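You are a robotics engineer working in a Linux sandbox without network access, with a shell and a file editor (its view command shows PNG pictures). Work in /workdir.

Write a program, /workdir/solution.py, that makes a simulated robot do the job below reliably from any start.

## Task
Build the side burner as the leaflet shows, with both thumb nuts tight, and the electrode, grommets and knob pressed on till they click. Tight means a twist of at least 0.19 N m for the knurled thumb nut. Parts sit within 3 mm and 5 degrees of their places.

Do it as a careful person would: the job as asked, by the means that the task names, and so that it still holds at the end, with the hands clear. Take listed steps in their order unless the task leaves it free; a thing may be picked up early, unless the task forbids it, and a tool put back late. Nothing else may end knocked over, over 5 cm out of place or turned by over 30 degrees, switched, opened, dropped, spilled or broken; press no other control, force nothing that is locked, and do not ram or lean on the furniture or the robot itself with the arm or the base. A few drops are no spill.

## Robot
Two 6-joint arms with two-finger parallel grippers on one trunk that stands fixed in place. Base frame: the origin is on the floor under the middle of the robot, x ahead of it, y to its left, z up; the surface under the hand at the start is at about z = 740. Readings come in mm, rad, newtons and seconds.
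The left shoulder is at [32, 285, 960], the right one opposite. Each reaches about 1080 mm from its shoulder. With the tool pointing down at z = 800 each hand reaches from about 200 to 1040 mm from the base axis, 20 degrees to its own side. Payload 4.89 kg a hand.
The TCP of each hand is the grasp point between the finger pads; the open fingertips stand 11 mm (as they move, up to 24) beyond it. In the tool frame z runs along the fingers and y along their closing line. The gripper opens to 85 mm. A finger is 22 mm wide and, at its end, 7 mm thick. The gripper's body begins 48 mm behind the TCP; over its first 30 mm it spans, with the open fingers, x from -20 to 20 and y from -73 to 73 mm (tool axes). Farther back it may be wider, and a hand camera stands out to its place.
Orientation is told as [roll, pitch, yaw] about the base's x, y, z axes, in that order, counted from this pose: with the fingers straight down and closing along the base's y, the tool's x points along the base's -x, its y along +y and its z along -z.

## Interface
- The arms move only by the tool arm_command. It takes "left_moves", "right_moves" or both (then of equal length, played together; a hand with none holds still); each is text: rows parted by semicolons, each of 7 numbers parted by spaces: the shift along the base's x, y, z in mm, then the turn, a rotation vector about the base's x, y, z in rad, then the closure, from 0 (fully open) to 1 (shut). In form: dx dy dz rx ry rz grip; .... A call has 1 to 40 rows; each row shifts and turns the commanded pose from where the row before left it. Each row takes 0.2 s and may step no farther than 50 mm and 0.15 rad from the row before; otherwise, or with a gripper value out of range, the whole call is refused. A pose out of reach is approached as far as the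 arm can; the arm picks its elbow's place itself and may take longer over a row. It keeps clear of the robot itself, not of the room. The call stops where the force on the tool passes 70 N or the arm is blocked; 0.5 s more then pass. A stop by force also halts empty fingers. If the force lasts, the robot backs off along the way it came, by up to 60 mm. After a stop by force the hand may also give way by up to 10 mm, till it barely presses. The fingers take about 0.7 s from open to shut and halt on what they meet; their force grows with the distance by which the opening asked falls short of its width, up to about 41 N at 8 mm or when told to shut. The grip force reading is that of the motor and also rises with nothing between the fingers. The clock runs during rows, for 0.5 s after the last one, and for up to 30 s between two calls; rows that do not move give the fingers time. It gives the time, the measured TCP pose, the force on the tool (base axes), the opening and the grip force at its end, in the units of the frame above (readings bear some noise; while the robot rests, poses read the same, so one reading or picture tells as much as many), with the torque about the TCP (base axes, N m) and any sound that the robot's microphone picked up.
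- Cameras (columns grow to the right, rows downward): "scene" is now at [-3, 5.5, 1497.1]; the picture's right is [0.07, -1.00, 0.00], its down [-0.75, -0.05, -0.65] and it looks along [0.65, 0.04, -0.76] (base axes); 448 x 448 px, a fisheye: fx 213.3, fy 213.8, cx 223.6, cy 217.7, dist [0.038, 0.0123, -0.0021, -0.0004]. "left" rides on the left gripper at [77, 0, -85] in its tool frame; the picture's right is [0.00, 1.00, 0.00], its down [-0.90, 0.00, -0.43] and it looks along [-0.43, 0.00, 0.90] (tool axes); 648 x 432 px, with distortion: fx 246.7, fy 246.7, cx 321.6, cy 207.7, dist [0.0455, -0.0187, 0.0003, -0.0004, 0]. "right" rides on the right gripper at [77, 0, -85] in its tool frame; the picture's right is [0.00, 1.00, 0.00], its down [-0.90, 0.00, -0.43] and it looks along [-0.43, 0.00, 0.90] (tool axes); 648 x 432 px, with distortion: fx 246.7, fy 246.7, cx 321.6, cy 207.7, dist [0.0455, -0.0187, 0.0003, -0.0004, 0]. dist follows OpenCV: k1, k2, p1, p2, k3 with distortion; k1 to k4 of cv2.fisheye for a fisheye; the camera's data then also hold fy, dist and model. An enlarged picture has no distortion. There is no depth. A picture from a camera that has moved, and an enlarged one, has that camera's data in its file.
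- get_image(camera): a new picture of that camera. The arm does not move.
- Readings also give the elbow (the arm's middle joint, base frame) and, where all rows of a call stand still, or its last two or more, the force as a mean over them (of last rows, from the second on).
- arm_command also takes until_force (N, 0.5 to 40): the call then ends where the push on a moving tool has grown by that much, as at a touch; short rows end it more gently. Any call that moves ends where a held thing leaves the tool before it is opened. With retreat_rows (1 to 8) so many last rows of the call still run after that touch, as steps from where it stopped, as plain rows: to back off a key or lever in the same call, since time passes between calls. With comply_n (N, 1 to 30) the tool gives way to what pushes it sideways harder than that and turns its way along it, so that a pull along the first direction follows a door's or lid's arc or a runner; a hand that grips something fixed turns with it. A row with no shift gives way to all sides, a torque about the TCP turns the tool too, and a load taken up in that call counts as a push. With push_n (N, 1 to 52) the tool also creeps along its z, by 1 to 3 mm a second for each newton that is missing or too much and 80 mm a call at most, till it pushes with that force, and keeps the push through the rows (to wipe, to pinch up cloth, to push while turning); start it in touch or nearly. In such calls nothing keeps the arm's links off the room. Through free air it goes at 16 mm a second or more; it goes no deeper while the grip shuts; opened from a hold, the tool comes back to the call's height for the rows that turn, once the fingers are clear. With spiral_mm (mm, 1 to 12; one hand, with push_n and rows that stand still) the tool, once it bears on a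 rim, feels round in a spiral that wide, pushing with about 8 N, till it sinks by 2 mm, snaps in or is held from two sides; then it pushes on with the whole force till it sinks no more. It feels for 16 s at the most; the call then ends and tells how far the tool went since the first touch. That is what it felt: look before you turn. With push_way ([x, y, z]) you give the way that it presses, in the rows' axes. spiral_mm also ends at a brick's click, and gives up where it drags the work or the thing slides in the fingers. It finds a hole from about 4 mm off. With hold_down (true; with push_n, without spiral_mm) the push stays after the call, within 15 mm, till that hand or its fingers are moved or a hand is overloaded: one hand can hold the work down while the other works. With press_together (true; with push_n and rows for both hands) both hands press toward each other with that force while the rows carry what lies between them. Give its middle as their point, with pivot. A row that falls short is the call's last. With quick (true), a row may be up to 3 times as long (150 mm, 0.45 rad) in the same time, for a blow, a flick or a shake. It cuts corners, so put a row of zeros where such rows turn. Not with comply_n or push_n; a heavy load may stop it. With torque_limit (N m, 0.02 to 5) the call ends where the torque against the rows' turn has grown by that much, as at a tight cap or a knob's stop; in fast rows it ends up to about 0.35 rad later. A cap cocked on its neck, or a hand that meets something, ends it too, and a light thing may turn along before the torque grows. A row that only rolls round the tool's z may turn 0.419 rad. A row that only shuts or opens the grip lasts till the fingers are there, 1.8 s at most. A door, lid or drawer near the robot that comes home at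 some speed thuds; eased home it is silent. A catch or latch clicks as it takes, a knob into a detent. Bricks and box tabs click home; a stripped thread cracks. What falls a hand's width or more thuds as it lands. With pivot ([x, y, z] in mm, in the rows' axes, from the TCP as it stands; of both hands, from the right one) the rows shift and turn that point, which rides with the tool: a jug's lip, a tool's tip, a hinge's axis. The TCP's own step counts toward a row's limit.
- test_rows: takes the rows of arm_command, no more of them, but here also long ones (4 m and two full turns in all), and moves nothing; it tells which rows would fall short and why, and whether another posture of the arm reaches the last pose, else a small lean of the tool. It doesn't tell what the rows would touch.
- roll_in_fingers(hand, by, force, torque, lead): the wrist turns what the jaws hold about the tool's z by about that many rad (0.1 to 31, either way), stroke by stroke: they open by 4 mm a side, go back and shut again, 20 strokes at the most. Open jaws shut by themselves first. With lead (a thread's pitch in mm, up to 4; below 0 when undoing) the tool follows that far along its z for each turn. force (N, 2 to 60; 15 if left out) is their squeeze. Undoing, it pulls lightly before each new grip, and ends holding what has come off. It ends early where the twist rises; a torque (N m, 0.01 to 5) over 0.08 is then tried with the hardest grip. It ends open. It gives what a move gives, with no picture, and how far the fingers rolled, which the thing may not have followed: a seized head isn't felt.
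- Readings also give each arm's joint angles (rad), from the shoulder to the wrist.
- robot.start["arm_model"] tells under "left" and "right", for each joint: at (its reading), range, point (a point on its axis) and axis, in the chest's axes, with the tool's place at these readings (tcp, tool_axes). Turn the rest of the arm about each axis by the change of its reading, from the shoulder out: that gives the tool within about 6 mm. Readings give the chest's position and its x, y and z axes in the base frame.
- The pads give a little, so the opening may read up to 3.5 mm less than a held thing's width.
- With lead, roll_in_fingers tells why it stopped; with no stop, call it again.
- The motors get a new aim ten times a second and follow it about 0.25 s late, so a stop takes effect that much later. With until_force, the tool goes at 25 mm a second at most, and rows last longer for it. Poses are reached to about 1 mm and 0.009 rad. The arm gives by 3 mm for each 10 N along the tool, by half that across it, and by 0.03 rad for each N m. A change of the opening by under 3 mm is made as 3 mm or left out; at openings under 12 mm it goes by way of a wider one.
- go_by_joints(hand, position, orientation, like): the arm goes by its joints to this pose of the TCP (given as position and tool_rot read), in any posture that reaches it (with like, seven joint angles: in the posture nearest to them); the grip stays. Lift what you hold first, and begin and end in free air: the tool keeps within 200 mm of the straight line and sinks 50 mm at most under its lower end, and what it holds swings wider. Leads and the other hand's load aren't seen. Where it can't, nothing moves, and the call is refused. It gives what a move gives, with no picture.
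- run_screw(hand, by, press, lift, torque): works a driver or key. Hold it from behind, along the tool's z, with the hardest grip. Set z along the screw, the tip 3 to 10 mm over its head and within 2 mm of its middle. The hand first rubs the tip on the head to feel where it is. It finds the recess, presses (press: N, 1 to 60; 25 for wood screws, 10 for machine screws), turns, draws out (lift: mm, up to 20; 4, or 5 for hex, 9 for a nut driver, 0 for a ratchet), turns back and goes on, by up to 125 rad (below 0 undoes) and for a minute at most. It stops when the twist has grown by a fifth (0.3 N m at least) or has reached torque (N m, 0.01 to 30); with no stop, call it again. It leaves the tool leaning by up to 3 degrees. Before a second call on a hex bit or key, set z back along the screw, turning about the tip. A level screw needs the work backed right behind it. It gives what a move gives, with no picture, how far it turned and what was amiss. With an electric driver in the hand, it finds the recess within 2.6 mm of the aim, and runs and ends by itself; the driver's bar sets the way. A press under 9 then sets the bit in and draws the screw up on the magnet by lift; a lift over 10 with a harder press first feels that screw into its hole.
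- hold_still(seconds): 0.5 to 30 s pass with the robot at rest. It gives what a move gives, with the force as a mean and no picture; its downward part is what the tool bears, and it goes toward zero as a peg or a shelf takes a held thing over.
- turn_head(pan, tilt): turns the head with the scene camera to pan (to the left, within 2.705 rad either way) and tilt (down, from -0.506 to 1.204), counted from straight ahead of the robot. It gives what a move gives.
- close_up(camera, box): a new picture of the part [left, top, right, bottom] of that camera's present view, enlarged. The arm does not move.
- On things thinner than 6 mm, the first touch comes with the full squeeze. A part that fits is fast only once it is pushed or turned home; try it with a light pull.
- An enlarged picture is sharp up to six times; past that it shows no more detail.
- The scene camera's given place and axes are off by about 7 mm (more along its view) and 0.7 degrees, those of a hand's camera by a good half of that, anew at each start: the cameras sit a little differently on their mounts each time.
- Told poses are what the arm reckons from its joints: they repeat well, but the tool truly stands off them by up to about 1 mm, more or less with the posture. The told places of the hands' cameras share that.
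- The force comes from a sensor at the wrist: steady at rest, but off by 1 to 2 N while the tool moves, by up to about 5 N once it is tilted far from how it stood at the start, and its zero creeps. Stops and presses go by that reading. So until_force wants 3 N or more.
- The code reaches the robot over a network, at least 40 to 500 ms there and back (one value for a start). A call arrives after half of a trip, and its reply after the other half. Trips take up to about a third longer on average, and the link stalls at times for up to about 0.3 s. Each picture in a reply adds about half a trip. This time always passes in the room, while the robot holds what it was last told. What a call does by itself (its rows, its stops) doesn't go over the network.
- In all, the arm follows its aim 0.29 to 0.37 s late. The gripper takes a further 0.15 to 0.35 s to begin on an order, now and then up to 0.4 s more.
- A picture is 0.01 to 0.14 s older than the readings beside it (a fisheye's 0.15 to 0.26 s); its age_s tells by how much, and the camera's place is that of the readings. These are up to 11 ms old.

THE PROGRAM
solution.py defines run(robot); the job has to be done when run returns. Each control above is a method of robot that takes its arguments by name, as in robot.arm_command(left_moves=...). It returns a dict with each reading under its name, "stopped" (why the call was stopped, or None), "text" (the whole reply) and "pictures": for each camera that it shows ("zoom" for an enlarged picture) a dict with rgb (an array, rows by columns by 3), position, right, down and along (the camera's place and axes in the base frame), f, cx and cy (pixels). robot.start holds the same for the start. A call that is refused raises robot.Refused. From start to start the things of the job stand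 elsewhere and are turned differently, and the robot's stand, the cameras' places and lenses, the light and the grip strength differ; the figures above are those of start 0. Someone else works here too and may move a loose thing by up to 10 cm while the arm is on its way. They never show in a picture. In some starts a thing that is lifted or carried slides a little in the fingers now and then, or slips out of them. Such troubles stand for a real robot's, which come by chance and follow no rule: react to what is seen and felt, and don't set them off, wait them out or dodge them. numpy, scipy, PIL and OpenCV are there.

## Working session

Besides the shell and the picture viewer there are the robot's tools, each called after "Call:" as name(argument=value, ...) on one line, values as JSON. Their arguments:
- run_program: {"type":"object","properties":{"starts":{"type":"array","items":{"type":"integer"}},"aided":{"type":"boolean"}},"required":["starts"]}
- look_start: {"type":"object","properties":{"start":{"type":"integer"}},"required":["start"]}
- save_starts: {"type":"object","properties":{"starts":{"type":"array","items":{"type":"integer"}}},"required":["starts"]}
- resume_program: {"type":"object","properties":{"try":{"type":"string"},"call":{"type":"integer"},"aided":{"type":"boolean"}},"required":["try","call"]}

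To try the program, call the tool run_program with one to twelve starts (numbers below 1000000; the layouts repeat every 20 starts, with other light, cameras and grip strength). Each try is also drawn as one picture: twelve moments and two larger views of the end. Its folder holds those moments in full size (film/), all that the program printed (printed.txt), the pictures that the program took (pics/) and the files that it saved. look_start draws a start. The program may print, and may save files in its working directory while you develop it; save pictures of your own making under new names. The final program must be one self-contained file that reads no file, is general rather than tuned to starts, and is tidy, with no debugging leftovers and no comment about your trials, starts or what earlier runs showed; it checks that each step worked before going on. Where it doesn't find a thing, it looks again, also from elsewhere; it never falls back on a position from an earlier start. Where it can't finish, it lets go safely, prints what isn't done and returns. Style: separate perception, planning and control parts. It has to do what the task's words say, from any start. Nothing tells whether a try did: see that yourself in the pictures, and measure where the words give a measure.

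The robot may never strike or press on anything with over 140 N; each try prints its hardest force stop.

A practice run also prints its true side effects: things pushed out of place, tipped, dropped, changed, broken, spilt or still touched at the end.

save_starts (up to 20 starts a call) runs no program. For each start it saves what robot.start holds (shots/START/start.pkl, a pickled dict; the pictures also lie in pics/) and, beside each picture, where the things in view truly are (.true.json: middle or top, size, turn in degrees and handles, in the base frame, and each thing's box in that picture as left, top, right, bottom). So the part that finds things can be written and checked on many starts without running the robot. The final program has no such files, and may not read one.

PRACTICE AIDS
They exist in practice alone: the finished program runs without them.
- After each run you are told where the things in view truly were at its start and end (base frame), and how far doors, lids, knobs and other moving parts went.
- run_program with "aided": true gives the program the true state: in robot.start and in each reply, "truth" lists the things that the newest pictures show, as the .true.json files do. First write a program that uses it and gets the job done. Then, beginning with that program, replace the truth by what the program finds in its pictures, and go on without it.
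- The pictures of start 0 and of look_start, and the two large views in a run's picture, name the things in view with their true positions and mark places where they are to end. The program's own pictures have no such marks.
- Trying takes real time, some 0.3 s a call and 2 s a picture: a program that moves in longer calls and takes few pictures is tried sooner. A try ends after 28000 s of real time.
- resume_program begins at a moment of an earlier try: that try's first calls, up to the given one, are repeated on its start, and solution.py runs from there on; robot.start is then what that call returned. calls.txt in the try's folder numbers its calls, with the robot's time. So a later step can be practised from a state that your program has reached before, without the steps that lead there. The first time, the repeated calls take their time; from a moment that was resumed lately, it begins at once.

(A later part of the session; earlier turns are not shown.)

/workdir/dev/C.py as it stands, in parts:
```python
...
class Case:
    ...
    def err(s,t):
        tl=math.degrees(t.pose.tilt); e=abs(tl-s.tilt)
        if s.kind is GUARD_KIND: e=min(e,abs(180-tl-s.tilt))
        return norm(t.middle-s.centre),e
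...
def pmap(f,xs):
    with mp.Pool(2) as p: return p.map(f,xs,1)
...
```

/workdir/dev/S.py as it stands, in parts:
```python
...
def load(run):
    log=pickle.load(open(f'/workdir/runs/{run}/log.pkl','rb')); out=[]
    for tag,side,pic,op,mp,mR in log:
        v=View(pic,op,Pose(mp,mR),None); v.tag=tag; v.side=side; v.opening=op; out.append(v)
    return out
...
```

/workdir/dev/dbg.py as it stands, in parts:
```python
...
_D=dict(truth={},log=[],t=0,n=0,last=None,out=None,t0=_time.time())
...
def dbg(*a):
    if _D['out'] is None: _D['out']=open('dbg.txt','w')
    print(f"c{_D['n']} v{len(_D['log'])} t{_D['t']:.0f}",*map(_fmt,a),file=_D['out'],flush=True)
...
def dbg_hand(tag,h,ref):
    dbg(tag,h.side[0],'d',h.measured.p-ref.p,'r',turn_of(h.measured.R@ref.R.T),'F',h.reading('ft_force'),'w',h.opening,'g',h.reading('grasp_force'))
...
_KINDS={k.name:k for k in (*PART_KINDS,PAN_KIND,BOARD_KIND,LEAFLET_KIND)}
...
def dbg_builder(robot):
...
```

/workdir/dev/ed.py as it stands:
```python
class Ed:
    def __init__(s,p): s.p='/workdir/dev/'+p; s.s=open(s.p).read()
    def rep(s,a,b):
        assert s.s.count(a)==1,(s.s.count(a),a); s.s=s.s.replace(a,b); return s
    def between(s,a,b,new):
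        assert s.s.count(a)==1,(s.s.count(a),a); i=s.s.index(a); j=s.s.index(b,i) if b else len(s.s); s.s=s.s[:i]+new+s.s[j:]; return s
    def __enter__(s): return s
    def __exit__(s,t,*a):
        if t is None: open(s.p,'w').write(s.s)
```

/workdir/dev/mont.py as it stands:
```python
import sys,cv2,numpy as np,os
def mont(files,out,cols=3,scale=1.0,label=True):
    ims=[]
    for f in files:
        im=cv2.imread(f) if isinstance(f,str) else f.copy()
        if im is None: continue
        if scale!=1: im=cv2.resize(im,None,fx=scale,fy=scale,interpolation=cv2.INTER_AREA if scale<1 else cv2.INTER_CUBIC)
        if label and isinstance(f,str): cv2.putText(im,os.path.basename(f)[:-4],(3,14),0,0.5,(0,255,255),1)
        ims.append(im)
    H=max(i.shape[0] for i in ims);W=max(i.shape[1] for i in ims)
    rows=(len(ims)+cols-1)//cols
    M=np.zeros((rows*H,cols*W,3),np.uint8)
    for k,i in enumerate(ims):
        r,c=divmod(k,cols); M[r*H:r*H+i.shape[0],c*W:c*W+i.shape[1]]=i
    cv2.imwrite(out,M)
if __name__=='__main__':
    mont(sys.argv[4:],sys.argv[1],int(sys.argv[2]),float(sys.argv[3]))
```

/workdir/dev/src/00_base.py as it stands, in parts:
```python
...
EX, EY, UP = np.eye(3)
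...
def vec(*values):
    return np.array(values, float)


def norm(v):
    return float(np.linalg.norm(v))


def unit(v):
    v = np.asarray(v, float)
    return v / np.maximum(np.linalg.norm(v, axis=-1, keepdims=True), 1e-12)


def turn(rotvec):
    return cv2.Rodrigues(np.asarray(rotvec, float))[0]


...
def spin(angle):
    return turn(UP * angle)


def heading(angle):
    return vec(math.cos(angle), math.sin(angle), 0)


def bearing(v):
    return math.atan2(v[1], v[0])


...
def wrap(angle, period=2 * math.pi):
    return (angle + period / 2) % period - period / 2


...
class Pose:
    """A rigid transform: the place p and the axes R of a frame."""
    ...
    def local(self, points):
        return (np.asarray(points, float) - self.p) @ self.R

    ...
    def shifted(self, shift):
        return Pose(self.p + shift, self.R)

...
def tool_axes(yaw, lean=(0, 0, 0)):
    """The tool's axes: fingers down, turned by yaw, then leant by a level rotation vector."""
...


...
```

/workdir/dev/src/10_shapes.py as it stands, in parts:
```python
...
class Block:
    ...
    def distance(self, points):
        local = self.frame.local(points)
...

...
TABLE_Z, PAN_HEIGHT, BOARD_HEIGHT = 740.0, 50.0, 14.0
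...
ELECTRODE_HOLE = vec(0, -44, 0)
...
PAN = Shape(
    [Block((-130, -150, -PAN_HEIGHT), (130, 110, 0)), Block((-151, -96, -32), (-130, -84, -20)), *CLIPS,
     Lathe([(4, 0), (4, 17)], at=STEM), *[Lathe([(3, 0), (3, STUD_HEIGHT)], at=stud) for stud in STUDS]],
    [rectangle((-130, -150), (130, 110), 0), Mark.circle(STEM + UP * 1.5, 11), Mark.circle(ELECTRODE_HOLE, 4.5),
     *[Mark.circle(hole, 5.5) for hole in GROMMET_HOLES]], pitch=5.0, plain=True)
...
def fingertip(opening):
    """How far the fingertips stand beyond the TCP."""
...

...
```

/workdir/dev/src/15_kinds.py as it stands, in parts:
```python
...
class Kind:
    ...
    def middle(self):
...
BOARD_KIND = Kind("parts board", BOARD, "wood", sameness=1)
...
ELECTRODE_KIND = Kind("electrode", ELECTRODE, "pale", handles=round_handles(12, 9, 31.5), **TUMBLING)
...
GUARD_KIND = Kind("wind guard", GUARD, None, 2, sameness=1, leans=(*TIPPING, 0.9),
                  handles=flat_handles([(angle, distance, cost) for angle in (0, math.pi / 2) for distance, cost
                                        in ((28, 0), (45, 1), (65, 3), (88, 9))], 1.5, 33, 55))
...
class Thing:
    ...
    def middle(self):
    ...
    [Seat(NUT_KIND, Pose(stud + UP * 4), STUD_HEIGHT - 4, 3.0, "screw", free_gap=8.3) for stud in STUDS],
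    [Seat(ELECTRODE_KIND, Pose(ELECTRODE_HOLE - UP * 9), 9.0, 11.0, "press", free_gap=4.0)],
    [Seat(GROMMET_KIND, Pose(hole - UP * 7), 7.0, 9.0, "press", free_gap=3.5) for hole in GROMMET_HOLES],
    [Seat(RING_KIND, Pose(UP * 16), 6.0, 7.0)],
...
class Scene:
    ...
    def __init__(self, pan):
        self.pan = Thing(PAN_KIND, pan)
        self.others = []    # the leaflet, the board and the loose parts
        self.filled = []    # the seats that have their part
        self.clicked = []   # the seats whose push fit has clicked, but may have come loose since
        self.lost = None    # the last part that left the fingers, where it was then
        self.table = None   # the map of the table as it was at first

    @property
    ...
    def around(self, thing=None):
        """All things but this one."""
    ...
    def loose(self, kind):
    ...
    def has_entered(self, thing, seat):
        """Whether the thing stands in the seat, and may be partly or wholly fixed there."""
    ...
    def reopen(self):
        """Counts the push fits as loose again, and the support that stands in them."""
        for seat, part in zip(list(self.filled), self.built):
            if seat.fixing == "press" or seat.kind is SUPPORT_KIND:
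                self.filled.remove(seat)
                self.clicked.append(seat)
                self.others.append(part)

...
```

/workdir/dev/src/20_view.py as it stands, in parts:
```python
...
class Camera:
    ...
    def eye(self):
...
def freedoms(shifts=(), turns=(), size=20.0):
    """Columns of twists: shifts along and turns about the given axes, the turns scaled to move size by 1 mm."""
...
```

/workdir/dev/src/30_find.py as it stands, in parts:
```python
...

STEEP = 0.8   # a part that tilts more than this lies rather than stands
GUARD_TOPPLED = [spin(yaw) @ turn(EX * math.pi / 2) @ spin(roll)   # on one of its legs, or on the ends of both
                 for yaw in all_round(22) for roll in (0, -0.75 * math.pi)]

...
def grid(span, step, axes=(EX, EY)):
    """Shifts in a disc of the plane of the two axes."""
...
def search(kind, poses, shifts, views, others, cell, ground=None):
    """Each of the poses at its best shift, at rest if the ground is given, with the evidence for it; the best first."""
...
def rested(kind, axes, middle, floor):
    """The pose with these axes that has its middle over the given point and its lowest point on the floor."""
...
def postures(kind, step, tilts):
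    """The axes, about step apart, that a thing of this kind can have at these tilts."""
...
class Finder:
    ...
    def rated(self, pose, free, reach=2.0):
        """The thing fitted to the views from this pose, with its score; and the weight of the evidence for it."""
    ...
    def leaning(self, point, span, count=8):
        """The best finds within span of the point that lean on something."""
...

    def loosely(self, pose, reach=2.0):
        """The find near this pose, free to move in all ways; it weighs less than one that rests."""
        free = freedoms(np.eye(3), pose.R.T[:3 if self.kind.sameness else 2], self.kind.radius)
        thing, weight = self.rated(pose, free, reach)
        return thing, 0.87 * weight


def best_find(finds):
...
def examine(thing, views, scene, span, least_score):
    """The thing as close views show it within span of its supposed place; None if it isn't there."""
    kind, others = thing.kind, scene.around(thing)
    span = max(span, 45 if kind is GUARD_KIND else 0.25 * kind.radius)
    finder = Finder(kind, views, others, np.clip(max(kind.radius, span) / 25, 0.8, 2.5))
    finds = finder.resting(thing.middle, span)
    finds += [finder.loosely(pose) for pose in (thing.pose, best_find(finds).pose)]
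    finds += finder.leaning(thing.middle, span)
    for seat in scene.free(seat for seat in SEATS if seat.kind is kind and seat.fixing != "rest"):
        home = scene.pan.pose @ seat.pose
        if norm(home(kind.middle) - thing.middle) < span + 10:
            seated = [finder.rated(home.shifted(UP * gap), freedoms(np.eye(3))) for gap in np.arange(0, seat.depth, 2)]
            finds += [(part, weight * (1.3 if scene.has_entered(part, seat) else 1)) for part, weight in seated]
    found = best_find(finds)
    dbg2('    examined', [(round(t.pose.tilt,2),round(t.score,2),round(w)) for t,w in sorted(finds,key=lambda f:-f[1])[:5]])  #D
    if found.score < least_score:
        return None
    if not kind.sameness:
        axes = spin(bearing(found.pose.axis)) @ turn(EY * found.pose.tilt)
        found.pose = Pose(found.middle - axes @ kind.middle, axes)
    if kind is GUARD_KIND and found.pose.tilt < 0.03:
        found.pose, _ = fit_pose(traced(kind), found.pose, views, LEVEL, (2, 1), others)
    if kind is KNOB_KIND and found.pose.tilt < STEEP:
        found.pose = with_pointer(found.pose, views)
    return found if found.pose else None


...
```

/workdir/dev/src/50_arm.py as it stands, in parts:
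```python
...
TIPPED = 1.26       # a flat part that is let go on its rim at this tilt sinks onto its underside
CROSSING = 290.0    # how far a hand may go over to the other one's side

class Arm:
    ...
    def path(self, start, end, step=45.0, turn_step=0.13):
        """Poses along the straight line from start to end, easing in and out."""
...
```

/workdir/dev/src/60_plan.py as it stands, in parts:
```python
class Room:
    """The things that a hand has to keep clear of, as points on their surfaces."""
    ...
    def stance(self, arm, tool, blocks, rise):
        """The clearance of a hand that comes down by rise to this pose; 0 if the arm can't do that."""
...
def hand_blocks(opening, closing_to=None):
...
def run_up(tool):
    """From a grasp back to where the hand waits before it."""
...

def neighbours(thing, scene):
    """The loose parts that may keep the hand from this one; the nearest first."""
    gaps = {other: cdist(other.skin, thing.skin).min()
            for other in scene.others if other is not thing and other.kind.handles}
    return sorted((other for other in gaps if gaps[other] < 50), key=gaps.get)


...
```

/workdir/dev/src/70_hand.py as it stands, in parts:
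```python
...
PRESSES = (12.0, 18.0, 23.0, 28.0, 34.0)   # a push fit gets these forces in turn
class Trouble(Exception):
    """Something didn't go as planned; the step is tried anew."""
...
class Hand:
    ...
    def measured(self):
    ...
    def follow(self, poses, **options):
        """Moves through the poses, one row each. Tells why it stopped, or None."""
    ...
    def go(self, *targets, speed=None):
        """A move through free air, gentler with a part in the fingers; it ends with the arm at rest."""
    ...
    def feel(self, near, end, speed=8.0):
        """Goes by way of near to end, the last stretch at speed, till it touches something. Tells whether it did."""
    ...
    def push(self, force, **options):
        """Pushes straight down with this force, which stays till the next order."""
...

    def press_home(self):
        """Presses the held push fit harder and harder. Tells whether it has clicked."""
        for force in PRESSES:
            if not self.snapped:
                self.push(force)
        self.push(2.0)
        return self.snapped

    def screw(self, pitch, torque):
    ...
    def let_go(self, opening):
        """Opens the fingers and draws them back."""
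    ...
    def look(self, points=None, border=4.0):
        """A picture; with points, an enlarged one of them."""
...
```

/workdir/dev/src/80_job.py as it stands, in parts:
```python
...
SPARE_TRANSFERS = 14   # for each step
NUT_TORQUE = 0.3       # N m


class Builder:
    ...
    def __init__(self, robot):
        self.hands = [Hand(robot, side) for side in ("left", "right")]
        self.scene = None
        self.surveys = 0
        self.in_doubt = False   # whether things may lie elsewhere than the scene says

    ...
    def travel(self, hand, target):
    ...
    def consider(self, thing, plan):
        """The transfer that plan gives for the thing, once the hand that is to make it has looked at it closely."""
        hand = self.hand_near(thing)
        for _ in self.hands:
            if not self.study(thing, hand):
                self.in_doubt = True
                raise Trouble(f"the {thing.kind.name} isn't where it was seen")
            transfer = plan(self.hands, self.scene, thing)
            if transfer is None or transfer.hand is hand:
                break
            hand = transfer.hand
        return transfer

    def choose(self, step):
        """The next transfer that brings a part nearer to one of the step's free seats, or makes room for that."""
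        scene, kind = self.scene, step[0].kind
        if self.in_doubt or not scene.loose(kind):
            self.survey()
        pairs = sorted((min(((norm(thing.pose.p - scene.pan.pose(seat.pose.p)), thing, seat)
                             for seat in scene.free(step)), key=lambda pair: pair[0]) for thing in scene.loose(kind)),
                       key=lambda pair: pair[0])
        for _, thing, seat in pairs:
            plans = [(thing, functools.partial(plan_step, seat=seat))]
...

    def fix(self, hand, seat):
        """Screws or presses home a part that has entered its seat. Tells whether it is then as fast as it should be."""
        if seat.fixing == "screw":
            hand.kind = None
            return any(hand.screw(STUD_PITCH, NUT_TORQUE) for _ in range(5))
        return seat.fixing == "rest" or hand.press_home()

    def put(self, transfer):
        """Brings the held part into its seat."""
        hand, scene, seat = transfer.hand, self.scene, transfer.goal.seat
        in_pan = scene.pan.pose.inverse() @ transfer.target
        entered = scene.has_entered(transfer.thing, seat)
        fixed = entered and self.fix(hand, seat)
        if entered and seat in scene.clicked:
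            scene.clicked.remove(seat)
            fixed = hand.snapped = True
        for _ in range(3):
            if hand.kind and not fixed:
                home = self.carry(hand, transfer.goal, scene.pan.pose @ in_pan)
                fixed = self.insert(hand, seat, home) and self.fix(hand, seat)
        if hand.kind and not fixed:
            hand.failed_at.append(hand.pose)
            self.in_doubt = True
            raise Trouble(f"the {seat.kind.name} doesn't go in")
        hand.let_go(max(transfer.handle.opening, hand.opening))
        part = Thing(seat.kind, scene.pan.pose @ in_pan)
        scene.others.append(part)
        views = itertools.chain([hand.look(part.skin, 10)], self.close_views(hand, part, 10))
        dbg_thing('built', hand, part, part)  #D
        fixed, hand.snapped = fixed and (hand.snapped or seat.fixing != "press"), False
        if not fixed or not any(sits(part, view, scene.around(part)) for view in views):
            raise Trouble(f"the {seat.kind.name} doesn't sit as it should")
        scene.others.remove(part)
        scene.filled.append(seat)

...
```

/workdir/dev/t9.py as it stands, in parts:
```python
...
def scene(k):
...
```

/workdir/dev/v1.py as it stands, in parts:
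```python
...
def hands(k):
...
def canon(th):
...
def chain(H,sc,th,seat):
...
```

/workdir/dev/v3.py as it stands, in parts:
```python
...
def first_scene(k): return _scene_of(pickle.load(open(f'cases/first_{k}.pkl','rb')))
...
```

```bash
cd /workdir/dev && cat > p1.py <<'EOF'
from ed import Ed
with Ed('src/30_find.py') as e:
    e.rep('''    def loosely(self, pose, reach=2.0):''','''    def perched(self, point, span, count=8):
        """The best finds within span of the point at any height at which other things may hold them up."""
        kind, skin = self.kind, np.vstack([other.skin for other in self.others])
        top = skin[np.linalg.norm((skin - point)[:, :2], axis=1) < span + kind.radius, 2].max(initial=TABLE_Z)
        poses = [rested(kind, axes, point, floor) for axes in postures(kind, 0.5, kind.rests + kind.leans)
                 for floor in np.arange(TABLE_Z + 7, min(top, PILE_TOP) + 3, 7)]
        found = search(kind, poses, grid(span, 1.5 * self.cell), self.views, self.others, 1.5 * self.cell)
        return [self.loosely(pose, 3.0) for _, pose in found[:count]]

    def loosely(self, pose, reach=2.0):''')
    e.rep('''STEEP = 0.8   # a part that tilts more than this lies rather than stands
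''','''STEEP = 0.8   # a part that tilts more than this lies rather than stands
PILE_TOP = TABLE_Z + 110   # nothing comes to rest higher than this
''')
    e.rep('''    kind, others = thing.kind, scene.around(thing)
    span = max(span, 45 if kind is GUARD_KIND else 0.25 * kind.radius)
''','''    kind, others, astray = thing.kind, scene.around(thing), span > 20
    span = max(span, 45 if kind is GUARD_KIND else 0.25 * kind.radius)
''')
    e.rep('''    finds += finder.leaning(thing.middle, span)
    for seat''','''    finds += finder.leaning(thing.middle, span)
    finds += finder.perched(thing.middle, span) if astray and not kind.sameness else []
    for seat''')
    e.rep('''            seated = [finder.rated(home.shifted(UP * gap), freedoms(np.eye(3))) for gap in np.arange(0, seat.depth, 2)]
''','''            poses = [home.shifted(UP * gap) for gap in np.arange(0, seat.depth, 2)]
            seated = [finder.rated(pose, freedoms(np.eye(3)))
                      for _, pose in search(kind, poses, grid(4, finder.cell), views, others, finder.cell)]
''')
EOF
python p1.py && cat > y2.py <<'EOF'
from C import *
import S
def one(a):
    f,span=a
    c=Case(f); sc=c.scene; t0=time.time(); log=[]
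    S.dbg2=lambda *a:log.append(a)
    sc.others=[t for t in sc.others if t in c.others and not(t.kind is c.kind and c.kind.count==1)]
    th=Thing(c.kind,c.pose); sc.others.append(th)
    r=examine(th,c.close[:2],sc,span,0.18)
    return c.tag,np.round(c.pose(c.kind.middle)-c.centre),round(math.degrees(c.pose.tilt)),r and np.round((*c.err(r),r.score),2),log[-1][1],round(time.time()-t0)
if __name__=='__main__':
    fs=[(glob_,int(sys.argv[1])) for x in sys.argv[2:] for glob_ in sorted(S._g.glob(f'cases/studied_*{x}.pkl'))]
    for r in pmap(one,fs): print(*r)
EOF
python y2.py 40 027-719_510 027-719_518 027-719_574 027-719_664 027-719_526 027-719_582; python y2.py 10 027-707_648 027-707_668 027-707_643 027-707_629
```

```text
027-719_510 ring z784 T0 [ 22.   1. -15.] 90 [1.74 0.25 1.03] [(0.0, 1.03, 1545), (0.0, 1.03, 1544), (0.0, 1.03, 1544), (0.22, 0.73, 1062), (3.09, 0.48, 881)] 57
027-719_518 ring z784 T0 [ 16. -33. -15.] 90 [1.87 0.54 1.07] [(0.01, 1.07, 1605), (0.01, 1.07, 1604), (0.31, 0.58, 833), (3.12, 0.44, 805), (0.35, 0.52, 733)] 50
027-719_574 ring z784 T0 [ 19.   8. -15.] 90 [1.68 0.27 1.02] [(0.0, 1.02, 1739), (0.0, 1.02, 1739), (0.0, 1.02, 1735), (3.09, 0.48, 998), (0.24, 0.59, 990)] 60
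027-719_664 ring z784 T0 [ 22.  -1. -15.] 90 [1.84 0.26 1.05] [(0.0, 1.05, 1601), (0.0, 1.05, 1596), (0.0, 1.05, 1596), (0.24, 0.71, 1034), (3.06, 0.44, 819)] 60
027-719_526 ring z784 T0 [  61. -257.   31.] 0 None [(0.81, -1.69, -150), (0.81, -1.7, -168), (0.88, -1.7, -194), (0.1, -1.27, -215), (1.0, -1.68, -270)] 61
027-719_582 ring z784 T0 [  59. -257.   31.] 0 None [(0.48, -1.7, -127), (0.76, -1.72, -144), (2.57, -1.72, -168), (0.84, -1.69, -201), (0.15, -1.43, -203)] 64
027-707_648 grom z793 T0 [ 1. -2.  6.] 180 [2.02 0.   1.29] [(0.0, 1.29, 2042), (0.0, 1.29, 2042), (0.0, 1.29, 2042), (0.0, 1.17, 1857), (3.14, 0.93, 1318)] 4
027-707_668 grom z793 T0 [ 1. -2.  6.] 180 [2.24 0.   1.28] [(0.0, 1.28, 2032), (0.0, 1.28, 2032), (0.0, 1.28, 2032), (0.0, 1.28, 2022), (3.14, 0.93, 1330)] 4
027-707_643 grom z793 T0 [-1.  1. -0.] 0 [1.13 0.   1.29] [(0.0, 1.29, 2007), (0.0, 1.29, 2007), (0.0, 1.29, 2007), (0.0, 1.29, 2007), (0.02, 1.29, 1351)] 4
027-707_629 elec z802 T0 [-1.  0. -0.] 0 [0.93 0.   0.73] [(0.0, 0.73, 589), (0.0, 0.73, 589), (0.0, 0.73, 589), (0.0, 0.73, 588), (0.0, 0.76, 411)] 5
```

```bash
cd /workdir/dev && cat > p1.py <<'EOF'
from ed import Ed
with Ed('src/30_find.py') as e:
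    e.rep('''    finds += finder.perched(thing.middle, span) if astray and not kind.sameness else []
''','''    if astray and not kind.sameness and best_find(finds).score < 0.7:
        finds += finder.perched(thing.middle, span)
''')
EOF
python p1.py; for r in 022_start200 022_start206 022_start212 023_start311; do echo $r; grep -B3 "pan isn't where" /workdir/runs/$r*/dbg.txt | grep -v '@' | cut -c1-170 | head -5; done; ls /workdir/runs/027_start703*/ | grep -v state_ | head; ls /workdir/runs/027_start703*/ | grep state_ | tr '\n' ' '; python - <<'EOF'
import json,glob
f=glob.glob('/workdir/shots/0/pics/*scene*.true.json')[0]
d=json.load(open(f)); 
for t in (d if isinstance(d,list) else d.get('things',d)):
    if 'pan' in str(t.get('name')): print(t)
EOF
```

```text
022_start200
c1342 v582 t2972 held r wind guard [667.1 38.7 855.0] moved [0.3 0.0716 0.0495] tilt 1.3 yaw -0.5 s 1. TRUE [-1.1 -6.7 -4.0] 13 88. (811. 891.)
c1344 v584 t2972     pan [0.8 -0.3 0.0] -0.002 0.12 [-0.2 0.03 0.0] 0.11
c1344 v584 t2972 TROUBLE the pan isn't where it was
--
c1394 v604 t3076 held r wind guard [660.9 46.7 851.8] moved [-0.5 -0.2 -0.3] tilt 0. yaw 0.8 s 1. TRUE [-0.9 0.3 0.2] 0 91. (824. 879.)
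022_start206
c1071 v449 t2328 held wind guard NONE at [577.9 -104.0 854.1] TRUE None yaw -5.355
c1073 v451 t2328     pan [-0.4 -0.6 0.0] -0.013 0.12 [-0.1 -0.1 0.0] 0.1
c1073 v451 t2328 TROUBLE the pan isn't where it was
--
c1179 v494 t2545 held r knob [747.1 27.5 842.2] moved [-0.1 0.0818 0.1] tilt 0.4 yaw 85.8 s 1.
022_start212
c1350 v595 t2468 held wind guard NONE at [787.3 -38.1 853.0] TRUE ((755. -69. 859.) 18 -139.) yaw 90.938
c1352 v597 t2468     pan [-0.3 1.2 0.0] 0.008 0.1 [-0.07 -0.09 0.0] 0.09
c1352 v597 t2468 TROUBLE the pan isn't where it was
--
c1435 v634 t2617 held r wind guard [792.3 -31.2 851.2] moved [0.7 -0.0337 -0.7] tilt 0.4 yaw 88.9 s 1. TRUE [-0.3 -0.8 -0.2] 0 179. (824. 879.)
023_start311
c275 v106 t867 held l pan support [712.7 28.9 852.0] moved [0.8 1.2 0.6] tilt 0.2 yaw -90.5 s 1. TRUE [-2.7 1.1 3.0] 0 90. (827. 883.)
c277 v108 t867     pan [-0.8 -1.9 0.0] -0.003 0.21 [0.08 0.2 0.0] 0.19
c277 v108 t867 TROUBLE the pan isn't where it was
calls.txt
dbg.txt
film
film.png
pics
printed.txt
solution.py
views.pkl
state_148.pkl state_163.pkl state_183.pkl state_203.pkl state_215.pkl state_277.pkl state_281.pkl state_318.pkl state_355.pkl state_392.pkl state_429.pkl state_466.pkl state_503.pkl state_54.pkl state_540.pkl state_577.pkl state_614.pkl state_651.pkl state_688.pkl state_72.pkl state_725.pkl state_85.pkl {'name': 'side burner pan', 'centre': [729.0, 100.0, 773.0], 'size': [281.0, 262.0, 67.0], 'yaw': 91.0, 'tilt': 0, 'foot_top_z': [740.0, 807.0], 'box': [178, 181, 240, 226]}
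{'name': 'pan support', 'centre': [800.0, 562.0, 767.0], 'size': [151.0, 151.0, 55.0], 'yaw': 111.0, 'tilt': 0, 'foot_top_z': [740.0, 795.0], 'box': [115, 175, 145, 205]}
```

```bash
cd /workdir/dev && cat build.py && cat > e10.py <<'EOF'

def run(robot):
    b=dbg_builder(robot); sc=b.scene; pan=sc.pan.pose
    th=sc.loose(ELECTRODE_KIND)[0]; hand=b.hands[1]
    loc=pan.local(th.middle); dbg('electrode',loc)
    out=pan.R[:,0]
    hand.asked_opening=0.0
    yaw=bearing(out)
    yaw=min((yaw,yaw+math.pi),key=lambda y:abs(wrap(y)))
    tip=pan(vec(130+11+8,loc[1],-25))
    tool=Pose(tip+UP*fingertip(0),tool_axes(yaw))
    b.travel(hand,tool.shifted(UP*65))
    hand.look(); dbg('pan',[t for t in _D['truth'] if t['name'].endswith(' pan') or 'electrode' in t['name']])
    hand.feel(tool.shifted(UP*20),tool,20); dbg_hand('down',hand,tool)
    for k in range(3):
        end=hand.pose.shifted(-out*12)
        stop=hand.follow(hand.arm.path(hand.pose,end,3.0),until_force=25.0); dbg_hand(f'shove {stop}',hand,tool)
        if stop: break
    hand.go(hand.pose.shifted(out*4)); hand.go(hand.pose.shifted(UP*80))
    hand.look(); dbg('pan',[t for t in _D['truth'] if t['name'].endswith(' pan') or 'electrode' in t['name']])
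EOF
python build.py e10.py /workdir/runs/027_start703/state_281.pkl; ls -d /workdir/runs/027_start703*
```

```text
import glob,sys,re
def source(extra=(),debug=True):
    s=''.join(open(f).read() for f in sorted(glob.glob('/workdir/dev/src/*.py')))
    if not debug: return re.sub(r'\n{4,}','\n\n\n',re.sub(r'\n+# ={20}(=+\n# \w)',r'\n\n\n# ====================\1','\n'.join(l.replace('  #F','') for l in s.split('\n') if not l.rstrip().endswith('#D'))))
    s='\n'.join(l for l in s.split('\n') if not l.endswith('#F'))
    s+='\n'+open('/workdir/dev/dbg.py').read()
    for f in extra: s+='\n'+(f"_RES={glob.glob(f)[0]!r}" if f.endswith('.pkl') else open(f).read())
    return s
if __name__=='__main__':
    a=sys.argv[1:]
    open('/workdir/solution.py','w').write(source([x for x in a if x!='final'],'final' not in a).rstrip('\n')+'\n')
/workdir/runs/027_start703
```

Call:
resume_program(try="027_start703", call=281, aided=true)

```text
start 703: the program ran to its end; ended at 1071 s after 9 calls; force stops 0; side effects: none; picture: runs/028_start703/film.png
truly, at the start (base frame, mm): side burner pan middle [656.0, 95.0, 773.0], turned -104.0 degrees; burner base middle [616.0, 382.0, 751.0], turned -81.0 degrees; brass flame ring middle [507.0, 394.0, 749.0], turned 49.0 degrees; burner cap middle [529.0, 533.0, 747.0], turned 77.0 degrees; pan support middle [815.0, 457.0, 767.0], turned -67.0 degrees; wind guard middle [791.0, -147.0, 767.0], turned -87.0 degrees; wind guard middle [910.0, -337.0, 767.0], turned -33.0 degrees; red grommet middle [542.0, -384.0, 749.0], turned 38.0 degrees; red grommet middle [589.0, -400.0, 749.0], turned -138.0 degrees; red grommet middle [758.0, -298.0, 749.0], turned -170.0 degrees; red grommet middle [714.0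, -399.0, 749.0], turned 112.0 degrees; white electrode middle [749.0, -248.0, 746.0], turned 117.0 degrees; small black knob middle [564.0, -265.0, 753.0], turned -46.0 degrees; knurled thumb nut middle [924.0, -159.0, 747.0], turned -3.0 degrees; knurled thumb nut middle [798.0, -319.0, 747.0], turned 171.0 degrees; small parts board middle [659.0, -211.0, 753.0], turned -90.0 degrees
truly, at the end (base frame, mm): side burner pan middle [659.0, 115.0, 773.0], turned -101.0 degrees; burner base middle [676.0, 102.0, 801.0], turned -101.0 degrees; brass flame ring middle [507.0, 394.0, 749.0], turned 49.0 degrees; burner cap middle [529.0, 533.0, 747.0], turned 77.0 degrees; pan support middle [815.0, 457.0, 767.0], turned -67.0 degrees; wind guard middle [461.0, -138.0, 767.0], turned -27.0 degrees; wind guard middle [910.0, -337.0, 767.0], turned -33.0 degrees; red grommet middle [758.0, -298.0, 749.0], turned -170.0 degrees; red grommet middle [714.0, -399.0, 749.0], turned 112.0 degrees; white electrode middle [680.0, -64.0, 746.0], turned -104.0 degrees; small black knob middle [565.0, -266.0, 753.0], turned -46.0 degrees; knurled thumb nut middle [665.0, 41.0, 801.0], turned 93.0 degrees; knurled thumb nut middle [689.0, 163.0, 801.0], turned -180.0 degrees; small parts board middle [659.0, -211.0, 753.0], turned -90.0 degrees; leaflet middle [998.0, 92.0, 873.0], turned -87.0 degrees
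```

```bash
cd /workdir/dev && cut -c1-420 /workdir/runs/028_start703/dbg.txt
```

```text
c281 v0 t1055 electrode [139.4 41.7 -43.8]
c283 v1 t1058 pan ({'name': 'side burner pan', 'centre': [656.0, 95.0, 773.0], 'size': [281.0, 262.0, 67.0], 'yaw': -104.0, 'tilt': 0, 'foot_top_z': [740.0, 807.0]} {'name': 'white electrode', 'centre': [680.0, -64.0, 746.0], 'size': [12.0, 12.0, 40.0], 'yaw': -104.0, 'tilt': 90, 'foot_top_z': [738.0, 755.0]})
c284 v1 t1062 down r d [-0.1 0.7 -0.4] r [-0.00194 0.0 0.00151] F [-0.7 1.0 1.5] w 0. g [19.0]
c285 v1 t1064 shove None r d [1.8 7.7 0.0153] r [-0.00439 0.00312 -0.0] F [-5.7 -12.0 3.0] w 0. g [18.2]
c286 v1 t1066 shove None r d [6.0 18.6 0.6] r [-0.0068 0.00166 -0.00149] F [-1.3 -14.2 3.3] w 0. g [17.6]
c287 v1 t1068 shove None r d [9.1 29.6 1.3] r [-0.0068 0.00166 -0.00149] F [-3.8 -16.5 4.8] w 0. g [18.4]
c290 v2 t1070 pan ({'name': 'side burner pan', 'centre': [659.0, 115.0, 773.0], 'size': [281.0, 262.0, 67.0], 'yaw': -101.0, 'tilt': 0, 'foot_top_z': [740.0, 807.0]} {'name': 'white electrode', 'centre': [680.0, -64.0, 746.0], 'size': [12.0, 12.0, 40.0], 'yaw': -104.0, 'tilt': 90, 'foot_top_z': [738.0, 755.0]})
```

```bash
cd /workdir/dev && cat v3.py; echo ------; cat v2.py; echo -----; cat v4.py
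```

```text
# planner test on the first scenes of the layouts
from v1 import *
from v1 import _g,_scene_of,_SEATS
def first_scene(k): return _scene_of(pickle.load(open(f'cases/first_{k}.pkl','rb')))
def one(k):
    H=hands(k); sc=first_scene(k); out=f'L{k}'; t0=time.time()
    if sc is None: return out+' no scene'
    for t in sc.others: canon(t)
    for seat in _SEATS:
        th=min(sc.loose(seat.kind),key=lambda t:norm(t.middle-sc.pan.pose(seat.pose.p))); ok,o=chain(H,sc,th,seat)
        if not ok or o.count('(')>1 or float(re.findall(r'[lr](\d+)',o)[0])>9: out+=' |'+th.kind.name.split()[-1][:4]+o
        sc.others.remove(th); sc.filled.append(seat)
    return out+f' total {time.time()-t0:.0f}s'
if __name__=='__main__':
    print(*pmap(one,[int(a) for a in sys.argv[1:]] or range(20)),sep='\n')
------
from v1 import *
c=Case('drop_022-200_1087'); sc=c.scene; c.others=[t for t in c.others if t.kind is not c.kind]; th=found(c); H=hands(0); spot=free_spots(sc,th)[0]; print(spot,th.middle)
room=Room(sc.around(th))
for tip in (1.2,1.3):
  for roll in (0,math.pi):
    g=Goal(dict.fromkeys(on_table(th.kind,turn(EY*tip),spot),0.0),roll=roll); op=grasp_options(th,g,th.kind.handles[:1]); print(tip,roll,len(op))
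    for cost,h,hold in op[:3]:
        a=th.pose@hold; b=g.targets(h)[0][0]@hold
        print('  ',round(cost,1),round(lean_of(a.R),2),round(lean_of(b.R),2),a.p[2].round(1),b.p[2].round(1),a.R[2,0].round(2),[round(Room([sc.pan]).clearance(Pose((300,900,p.p[2]),p.R),hand_blocks(h.opening,h.width)),1) for p in (a,b)],min(bl.distance(hold.local(th.kind.shape.skin)).min() for bl in hand_blocks(h.opening)).round(1))
h=th.kind.handles[0]
for lean in (2.09,-2.09,1.97,-1.97,2.2,2.3):
    hold,cov=hold_on(h,lean,[(th.pose,741.6)],0); print(lean,cov,(th.pose@hold).p-th.middle)
c=Case('drop_022-210_196'); sc=c.scene; th=found(c); print(th.middle,sc.pan.pose.local(th.middle),[(o.kind.name,o.pose.local(th.middle).round(),cdist(o.skin,th.skin).min().round(1)) for o in sc.around(th) if cdist(o.skin,th.skin).min()<60])
print('board',sc.loose(BOARD_KIND)[0].pose.p,sc.loose(BOARD_KIND)[0].pose.yaw,[(t.kind.name,t.middle.round()) for t in sc.others if norm(t.middle-th.middle)<150])
sc.others=[o for o in sc.others if o is th or not o.kind.handles or norm(o.middle-th.middle)>40]; room=Room(sc.around(th))
g=Goal.of_seat(STEPS[1][0],sc.pan.pose); R=sorted(((room.clearance(th.pose@hold,hand_blocks(h.opening,h.width)),cost,h.frame.yaw,hold.p) for cost,h,hold in grasp_options(th,g,th.kind.handles)),key=lambda x:-x[0])
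for r in R[:4]: print(r)
-----
from v3 import *
from v3 import first_scene
from v1 import _SEATS
H=hands(11); sc=first_scene(11)
for t in sc.others: canon(t)
th=sc.loose(GROMMET_KIND)[0]; others=sc.around(th); kind=th.kind
spot=free_spots(sc,th)[0]; print(spot)
poses=on_table(kind,turn(EY*math.pi/2),spot)
def to_feet(part): return plan_transfer(H, part, Goal(dict.fromkeys(on_table(kind, np.eye(3), part.middle), 0.0)), others)
ways=[to_feet(Thing(kind,p)) for p in poses]; print([w and round(w.cost) for w in ways])
costs={p:w.cost for p,w in zip(poses,ways) if w}
for roll in (0,math.pi):
    g=Goal(costs,roll=roll); print(len(grasp_options(th,g,kind.handles)),[round(w.cost) for w in itertools.islice(transfers(H,th,g,Room(others),kind.handles),12)])
```

```bash
cd /workdir/dev && cat > y3.py <<'EOF'
# synthetic planner test: a part touching the pan's or the board's wall
from v3 import *
from v3 import first_scene
from v1 import _SEATS
import S
def make(a):
    seed,kname,tilt,ang,slab=a; rng=np.random.default_rng(seed); kind=S._KINDS[kname]
    for _ in range(200):
        k=int(rng.integers(20)); sc=first_scene(k)
        for t in sc.others: canon(t)
        for seat in _SEATS:
            if seat.kind is kind: break
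            sc.others.remove(sc.loose(seat.kind)[0]); sc.filled.append(seat)
        th=sc.loose(kind)[0]
        wall=sc.pan if slab=='pan' else sc.loose(BOARD_KIND)[0]; body=wall.kind.shape.solids[0]
        n=heading(rng.integers(4)*math.pi/2).round(); p=rng.uniform(body.low,body.high); j=int(abs(n[1])); p[j]=body.high[j] if n[j]>0 else body.low[j]
        out=wall.pose.R@n; axes=spin(bearing(out)+math.pi/2+ang*rng.choice([-1,1])+math.pi*rng.integers(2))@turn(EY*tilt)
        th.pose=rested(kind,axes,wall.pose(p),TABLE_Z); th.pose=th.pose.shifted(out*(0.3-((th.skin-wall.pose(p))@out).min()))
        if all(cdist(o.skin,th.skin).min()>1 for o in sc.around(th) if o is not wall) and 330<th.middle[0]<900 and abs(th.middle[1])<560 and wall.kind.shape.solids[1].distance(wall.pose.local(th.skin)).min()>0 if slab=='pan' else all(cdist(o.skin,th.skin).min()>1 for o in sc.around(th) if o is not wall) and 330<th.middle[0]<900: return k,sc,th,seat,n
def one(a):
    k,sc,th,seat,n=make(a); H=hands(k); at=th.middle.round(); t0=time.time()
    ok,o=chain(H,sc,th,seat)
    if not ok and hasattr(S,'plan_shove'):
        sh=S.plan_shove(H,sc,th); o+=' shove '+str(bool(sh))
        if sh: sc.pan.pose=sc.pan.pose.shifted(sh[2]*S.SHOVE); ok,o2=chain(H,sc,th,seat); o+=o2
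    return ok,f'{a[0]} {a[1][-7:]} T{a[2]:.1f} a{a[3]:.1f} {a[4]} L{k} {at} n{n[:2]}'+o+f' [{time.time()-t0:.0f}s]'
if __name__=='__main__':
    A=[]
    for kname in ('electrode','grommet','thumb nut','knob','flame ring','burner cap'):
        for tilt,ang in [(0,0),(math.pi,0)]*(kname!='electrode')+[(math.pi/2,a) for a in ((0,0,0.3,0.8,1.57) if kname in('electrode','grommet','thumb nut') else (0,0.8) if kname=='knob' else ())]:
            for slab in ('pan','pan','board'): A.append((len(A)+int(sys.argv[1]),kname,tilt,ang,slab))
    if sys.argv[2:]: A=[a for a in A if str(a[0]) in sys.argv[2:]]
    R=pmap(one,A)
    for ok,o in R:
        if not ok or 'shove' in o or len(R)<12: print(ok,o)
    print(sum(r[0] for r in R),len(R))
EOF
timeout 3000 python y3.py 0
```

```text
Still running in the background as job /tmp/bash_jobs.1000/9083d0e56749 (pid 26496).
```

```bash
cd /workdir/dev && W=175 ./rg 027_start719 164 226 'TROUBLE|studied|transfer|INJECT|touched|built|STEP|heard|pushed|spiral|eased|sits|held [lr]|gripped| pan' | cut -c1-175; echo; W=175 ./rg 027_start702 385 445 'TROUBLE|studied|transfer|INJECT|touched|built|STEP|heard|pushed|spiral|eased|sits|held [lr]|gripped| pan' | cut -c1-175
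```

```text
c167 v64 studied r grommet [782.3 -210.9 749] moved [-0.3 -0.2 -0.0] tilt 90 yaw -0.3 s 1.2 TRUE [-0.3 -1.1 0.0] 93 83 (736 761)
c167 v64 == transfer grommet right cost 14.6 grasp [785.8 -210.9 768.3] (-0.0 [0 0 0]) put [520 83.5 768.3] (1.5 [0 0 0]) table
c171 v65 gripped r d [0.8 0.0 0.1] r [-0 -0.0 0.0] F [0.2 -0.5 -0.1] w 14.8 g [10.6]
c174 v66 held r grommet [520.9 79.3 773.4] moved [-0.0 -0.0 -0.7] tilt 94 yaw -85 s 1 TRUE [0.0 -1.3 0.6] 93 172 (762 787)
c181 v68 studied r grommet [594.4 -191.6 749.5] moved [-0.6 -0.2 0] tilt 0 yaw 0 s 1.2 TRUE [-0.4 -0.4 -0.5] 0 115 (740 759)
c181 v68 == transfer grommet right cost 3.5 grasp [594.4 -191.6 773.3] (0.5 [0 0 0]) put [741.7 -33.1 816.1] (0.5 [0 0 0]) seat
c185 v69 gripped r d [0.0 0.5 0.1] r [-0.0 0.0 -0.0] F [0.3 -0.4 0.2] w 14.8 g [11.1]
c188 v70 held r grommet [740.8 -33.4 821.6] moved [-0.0 -0.0 0.3] tilt 0.3 yaw 2.6 s 1 TRUE [-0.8 -1.6 1.4] 1 108 (814 833)
c190 v72     pan [-3.1 0 0] 0.0 0.7 [0.0 -0.1 0] 0.7
c191 v72 touched r d [0.7 0.3 -0.0] r [-0.0 0.0 -0.0] F [1.2 0.2 0.6] w 17.5 g [19.6]
c200 v73 held r grommet [739.4 -34.9 820.9] moved [0.4 0.0 0.9] tilt 0.2 yaw 3.6 s 1 TRUE [-1.4 -1.1 2.1] 0 109 (813 832)
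c202 v75     pan [0.0 0.1 0] 0 0.7 [-0.0 -0.1 0] 0.7
c203 v75 touched r d [0.9 0.8 -0.5] r [-0.0 0.0 -0.0] F [0.7 -0.1 1.1] w 17.5 g [19.1]
c212 v76 held r grommet [739.2 -34.6 821.5] moved [-0.1 -0.2 0.3] tilt 0.2 yaw 3.5 s 1 TRUE [-1.2 -1.4 1.5] 0 109 (813 832)
c214 v78     pan [-0.0 0.1 0] 0 0.7 [0.0 -0.1 0] 0.8
c215 v78 touched r d [0.6 -0.3 4.1] r [-0.0 0.0 0] F [1.8 0.2 -1.3] w 17.5 g [19.6]
c217 v78 pushed r d [0.4 0.3 0.0] r [-0 0.0 0] F [3 0.5 1.7] w 17.5 g [18.9]
c223 v78 TROUBLE the grommet doesn't go in
c226 v79 held r grommet [593.9 -192.2 773.5] moved [-0.1 0.0 0.3] tilt 0.3 yaw -0 s 1 TRUE [-0.9 -0.8 1.5] 0 106 (765 784)

c387 v155    ~ arm_ push_n=28 heard: snap
c391 v156 built l grommet [649.4 163.3 792.5] moved [0 0 0] tilt 0 yaw 28.1 s 1 TRUE [-1.4 -0.3 0.5] 0 79 (783 802)
c391 v156     sits [0.0 0.2 0] 0.7 0.7 1.
c396 v158 studied r grommet [475.6 -131.1 749.5] moved [0.0 -0.0 0] tilt 0 yaw 0 s 1.2 TRUE [0.4 -0.9 -0.5] 0 -108 (740 759)
c401 v160 studied l grommet [477.3 -131.8 749.5] moved [1.7 -0.7 0] tilt 0 yaw 0 s 1.2 TRUE [-1.3 -0.2 -0.5] 0 -108 (740 759)
c401 v160 == transfer grommet left cost 3.8 grasp [477.3 -131.8 773.3] (-1.0 [0 0 0]) put [789.3 158.7 816.3] (-0.2 [0 0 0]) seat
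c405 v161 gripped l d [-0.3 -0.2 -0.4] r [0.0 0.0 -0.0] F [-0.4 0.6 1.4] w 14.3 g [13.2]
c408 v162 held l grommet [789.2 157.7 822.2] moved [0.9 -0.3 0.3] tilt 0.3 yaw 42.9 s 1 TRUE [-1.2 0.3 0.8] 0 -65 (814 833)
c410 v164     pan [0.0 0.2 0] -0.0 0.5 [-0.1 0.0 0] 0.8
c411 v164 touched l d [0.3 0.2 0.2] r [0.0 0.0 -0.0] F [0.5 0.1 2.4] w 18 g [21.6]
c420 v165 held l grommet [789.1 158.5 822.2] moved [0.6 -0.3 0.5] tilt 0.2 yaw 43.4 s 1 TRUE [-2.1 0.5 1.8] 0 -66 (814 833)
c422 v167     pan [0.2 -0.1 0] 0.0 0.5 [-0.1 0.0 0] 0.8
c423 v167 touched l d [0.7 -0.2 -0.4] r [-0.0 0 -0.0] F [0.6 0.6 2.3] w 18 g [21.5]
c432 v168 held l grommet [789.5 158.5 821.4] moved [0.0 -0.0 0.0] tilt 0.1 yaw 43.3 s 1 TRUE [-2.5 0.5 1.6] 0 -66 (814 833)
c434 v170     pan [0.2 -0.0 0] -0.0 0.5 [-0.2 -0.0 0] 0.8
c435 v170 touched l d [0.8 0.3 3.4] r [0.0 0.0 -0.0] F [1.4 0.3 -0.1] w 18 g [22]
c441 v170 TROUBLE the grommet doesn't go in
c444 v171 held l grommet [477.1 -131.4 774] moved [0.0 0.0 0.1] tilt 0.4 yaw 0.2 s 1 TRUE [-2.1 1.4 2] 1 -109 (766 785)
```

```bash
cd /workdir/dev && cat > y4.py <<'EOF'
import glob,re,sys,collections
R=collections.defaultdict(list)
for d in sorted(sum([glob.glob(f'/workdir/runs/{a}*') for a in sys.argv[1:]],[])):
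    kind=None; cur=None
    def flush():
        global cur
        if cur: R[cur[0]].append(cur)
        cur=None
    for l in open(d+'/dbg.txt'):
        m=re.search(r'== transfer (\S+)',l)
        if m: flush(); kind=m[1]
        m=re.search(r'(touched|pushed|eased) \w d \[(\S+) (\S+) (\S+)\]',l)
        if m and kind in('grommet','electrode','knob'):
            if m[1]=='touched': flush(); cur=[kind,d.split('/')[-1],l.split()[0],None,None,0]
            cur[3]=float(m[4])
        m=re.search(r'push_n=(\d+).*heard: (.*)',l)
        if m and cur:
            if 'snap' in m[2]: cur[4]=int(m[1])
            if 'pop' in m[2]: cur[5]+=1
    flush()
for k,v in R.items():
    print(k,len(v),collections.Counter(c[4] for c in v),'pops',sum(c[5] for c in v))
    for f in sorted({c[4] for c in v},key=lambda x:x or 0): print('  ',f,sorted(round(c[3],1) for c in v if c[4]==f)[::max(1,sum(c[4]==f for c in v)//14)])
    print('   fails',[(c[1][4:],c[2],round(c[3],1)) for c in v if not c[4]])
EOF
python y4.py 025 026 027
```

```text
electrode 25 Counter({18: 20, None: 3, 12: 1, 23: 1}) pops 0
   None [-0.8, 1.1, 8.5]
   12 [1.6]
   18 [-0.8, 0.5, 0.9, 1.1, 1.1, 1.2, 1.2, 1.2, 1.3, 1.4, 1.4, 1.5, 1.6, 1.7, 1.8, 1.9, 2.0, 2.2, 2.4, 2.5]
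   23 [-0.5]
   fails [('start511', 'c187', 1.1), ('start513', 'c266', -0.8), ('start707', 'c183', 8.5)]
grommet 110 Counter({23: 90, None: 13, 28: 7}) pops 0
   None [-0.5, -0.4, -0.4, -0.1, 0.0, 0.1, 0.2, 0.3, 0.3, 0.5, 0.6, 3.4, 3.5]
   23 [-0.5, 0.6, 0.8, 0.9, 0.9, 1.1, 1.2, 1.3, 1.3, 1.4, 1.5, 1.6, 1.7, 2.0, 2.1]
   28 [0.9, 1.0, 1.2, 1.4, 1.9, 2.9, 3.1]
   fails [('start501', 'c167', 0.3), ('start702', 'c411', 0.2), ('start702', 'c423', -0.4), ('start702', 'c435', 3.4), ('start702', 'c499', 0.3), ('start702', 'c511', -0.4), ('start702', 'c523', 0.1), ('start719', 'c191', -0.1), ('start719', 'c203', -0.5), ('start719', 'c215', 0.0), ('start719', 'c339', 0.5), ('start719', 'c351', 3.5), ('start719', 'c363', 0.6)]
knob 23 Counter({23: 17, 18: 6}) pops 0
   18 [1.4, 1.6, 1.7, 1.7, 1.7, 2.4]
   23 [0.6, 1.1, 1.3, 1.4, 1.5, 1.6, 1.6, 1.7, 1.7, 1.8, 1.8, 1.8, 1.8, 1.9, 2.0, 2.7, 2.7]
   fails []
```

```bash
cat /tmp/bash_jobs.1000/9083d0e56749/stdout /tmp/bash_jobs.1000/9083d0e56749/stderr
```

```text
(no output)
```

```bash
cd /workdir/dev && cat > p1.py <<'EOF'
from ed import Ed
with Ed('src/15_kinds.py') as e:
    e.rep('Pose(ELECTRODE_HOLE - UP * 9), 9.0, 11.0,','Pose(ELECTRODE_HOLE - UP * 9), 9.0, 13.5,')
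    e.rep('Pose(hole - UP * 7), 7.0, 9.0,','Pose(hole - UP * 7), 7.0, 11.0,')
    e.rep('''        self.others = []    # the leaflet, the board and the loose parts
        self.filled = []    # the seats that have their part
        self.clicked = []   # the seats whose push fit has clicked, but may have come loose since
        self.lost = None    # the last part that left the fingers, where it was then
        self.table = None   # the map of the table as it was at first
''','''        self.others = []       # the leaflet, the board and the loose parts
        self.filled = []       # the seats that have their part
        self.clicked = set()   # the seats whose push fit has clicked, but may have come loose since
        self.lost = None       # the last part that left the fingers, where it was then
        self.table = None      # the map of the table as it was at first
''')
    e.rep('self.clicked.append(seat)','self.clicked.add(seat)')
with Ed('src/70_hand.py') as e:
    e.rep('''    def press_home(self):
        """Presses the held push fit harder and harder. Tells whether it has clicked."""
        for force in PRESSES:
            if not self.snapped:
                self.push(force)
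        self.push(2.0)
        return self.snapped
''','''    def press_home(self, clicked_before):
        """Presses the held push fit harder and harder, and eases off. Tells whether it has clicked and stayed."""
        for force in PRESSES:
            if not self.snapped:
                self.push(force)
        self.snapped = self.snapped or clicked_before
        self.push(10.0)
        self.push(2.0)
        return self.snapped

    def shove(self, way):
        """Pushes what is in the tool's way along with it, unless that takes much force, and lets off."""
        self.follow(self.arm.path(self.pose, self.pose.shifted(way), 3.0), until_force=35.0)
        self.go(self.measured.shifted(unit(way) * -6))
''')
with Ed('src/60_plan.py') as e:
    e.rep('''def neighbours(thing, scene):''','''def plan_shove(hands, scene, thing):
    """For a part that lies against the pan: a hand, its pose with shut fingers before the wall, and the way to shove."""
    pan, body, room = scene.pan.pose, PAN.solids[0], Room(scene.around())
    middle = pan.local(thing.middle) * (1, 1, 0)
    wall = np.clip(middle, body.low, body.high)
    if 1 < norm(middle - wall) < thing.kind.radius + 10:
        inward = pan.R @ unit(wall - middle)
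        for hand, angle in itertools.product(hands, (0, math.pi)):
            tool = Pose(pan(wall) - 16 * inward + UP * (fingertip(0) - 12), tool_axes(bearing(inward) + angle))
            if room.stance(hand.arm, tool, hand_blocks(0), run_up(tool)) > 3:
                return hand, tool, inward * (SHOVE + 7)
    return None


def neighbours(thing, scene):''')
with Ed('src/50_arm.py') as e:
    e.rep('''CROSSING =''','''SHOVE = 20.0        # how far the pan is shoved off a part that lies against it
CROSSING =''')
with Ed('src/80_job.py') as e:
    e.rep('''        self.surveys = 0
''','''        self.surveys = self.shoves = 0
''')
    e.rep('''        self.in_doubt = True
        raise Trouble(f"no {kind.name} is to be seen within reach")
''','''        self.in_doubt = True
        for thing in scene.loose(kind)[:1]:
            self.shove_pan_off(thing)
        raise Trouble(f"no {kind.name} is to be seen within reach")

    def shove_pan_off(self, thing):
        """Makes room for the fingers if the part lies against the pan."""
        plan = plan_shove(self.hands, self.scene, thing)
        if plan and self.shoves < MOST_SHOVES:
            hand, tool, way = plan
            hand.asked_opening = 0.0
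            self.travel(hand, tool.shifted(run_up(tool)))
            if not hand.feel(tool.shifted(UP * 20), tool, 20.0):
                self.shoves += 1
                hand.shove(way)
            hand.let_go(0.0)
''')
    e.rep('''NUT_TORQUE = 0.3       # N m
''','''MOST_SHOVES = 2        # so that the pan stays near its place
NUT_TORQUE = 0.3       # N m
''')
    e.rep('''    def fix(self, hand, seat):''','''    def fix(self, hand, seat, clicked_before=False):''')
    e.rep('hand.press_home()','hand.press_home(clicked_before)')
    e.rep('''        entered = scene.has_entered(transfer.thing, seat)
        fixed = entered and self.fix(hand, seat)
        if entered and seat in scene.clicked:
            scene.clicked.remove(seat)
            fixed = hand.snapped = True
''','''        fixed = scene.has_entered(transfer.thing, seat) and self.fix(hand, seat, seat in scene.clicked)
        scene.clicked.discard(seat)
''')
EOF
python p1.py; cat /tmp/bash_jobs.1000/9083d0e56749/stdout
```

```text
(no output)
```

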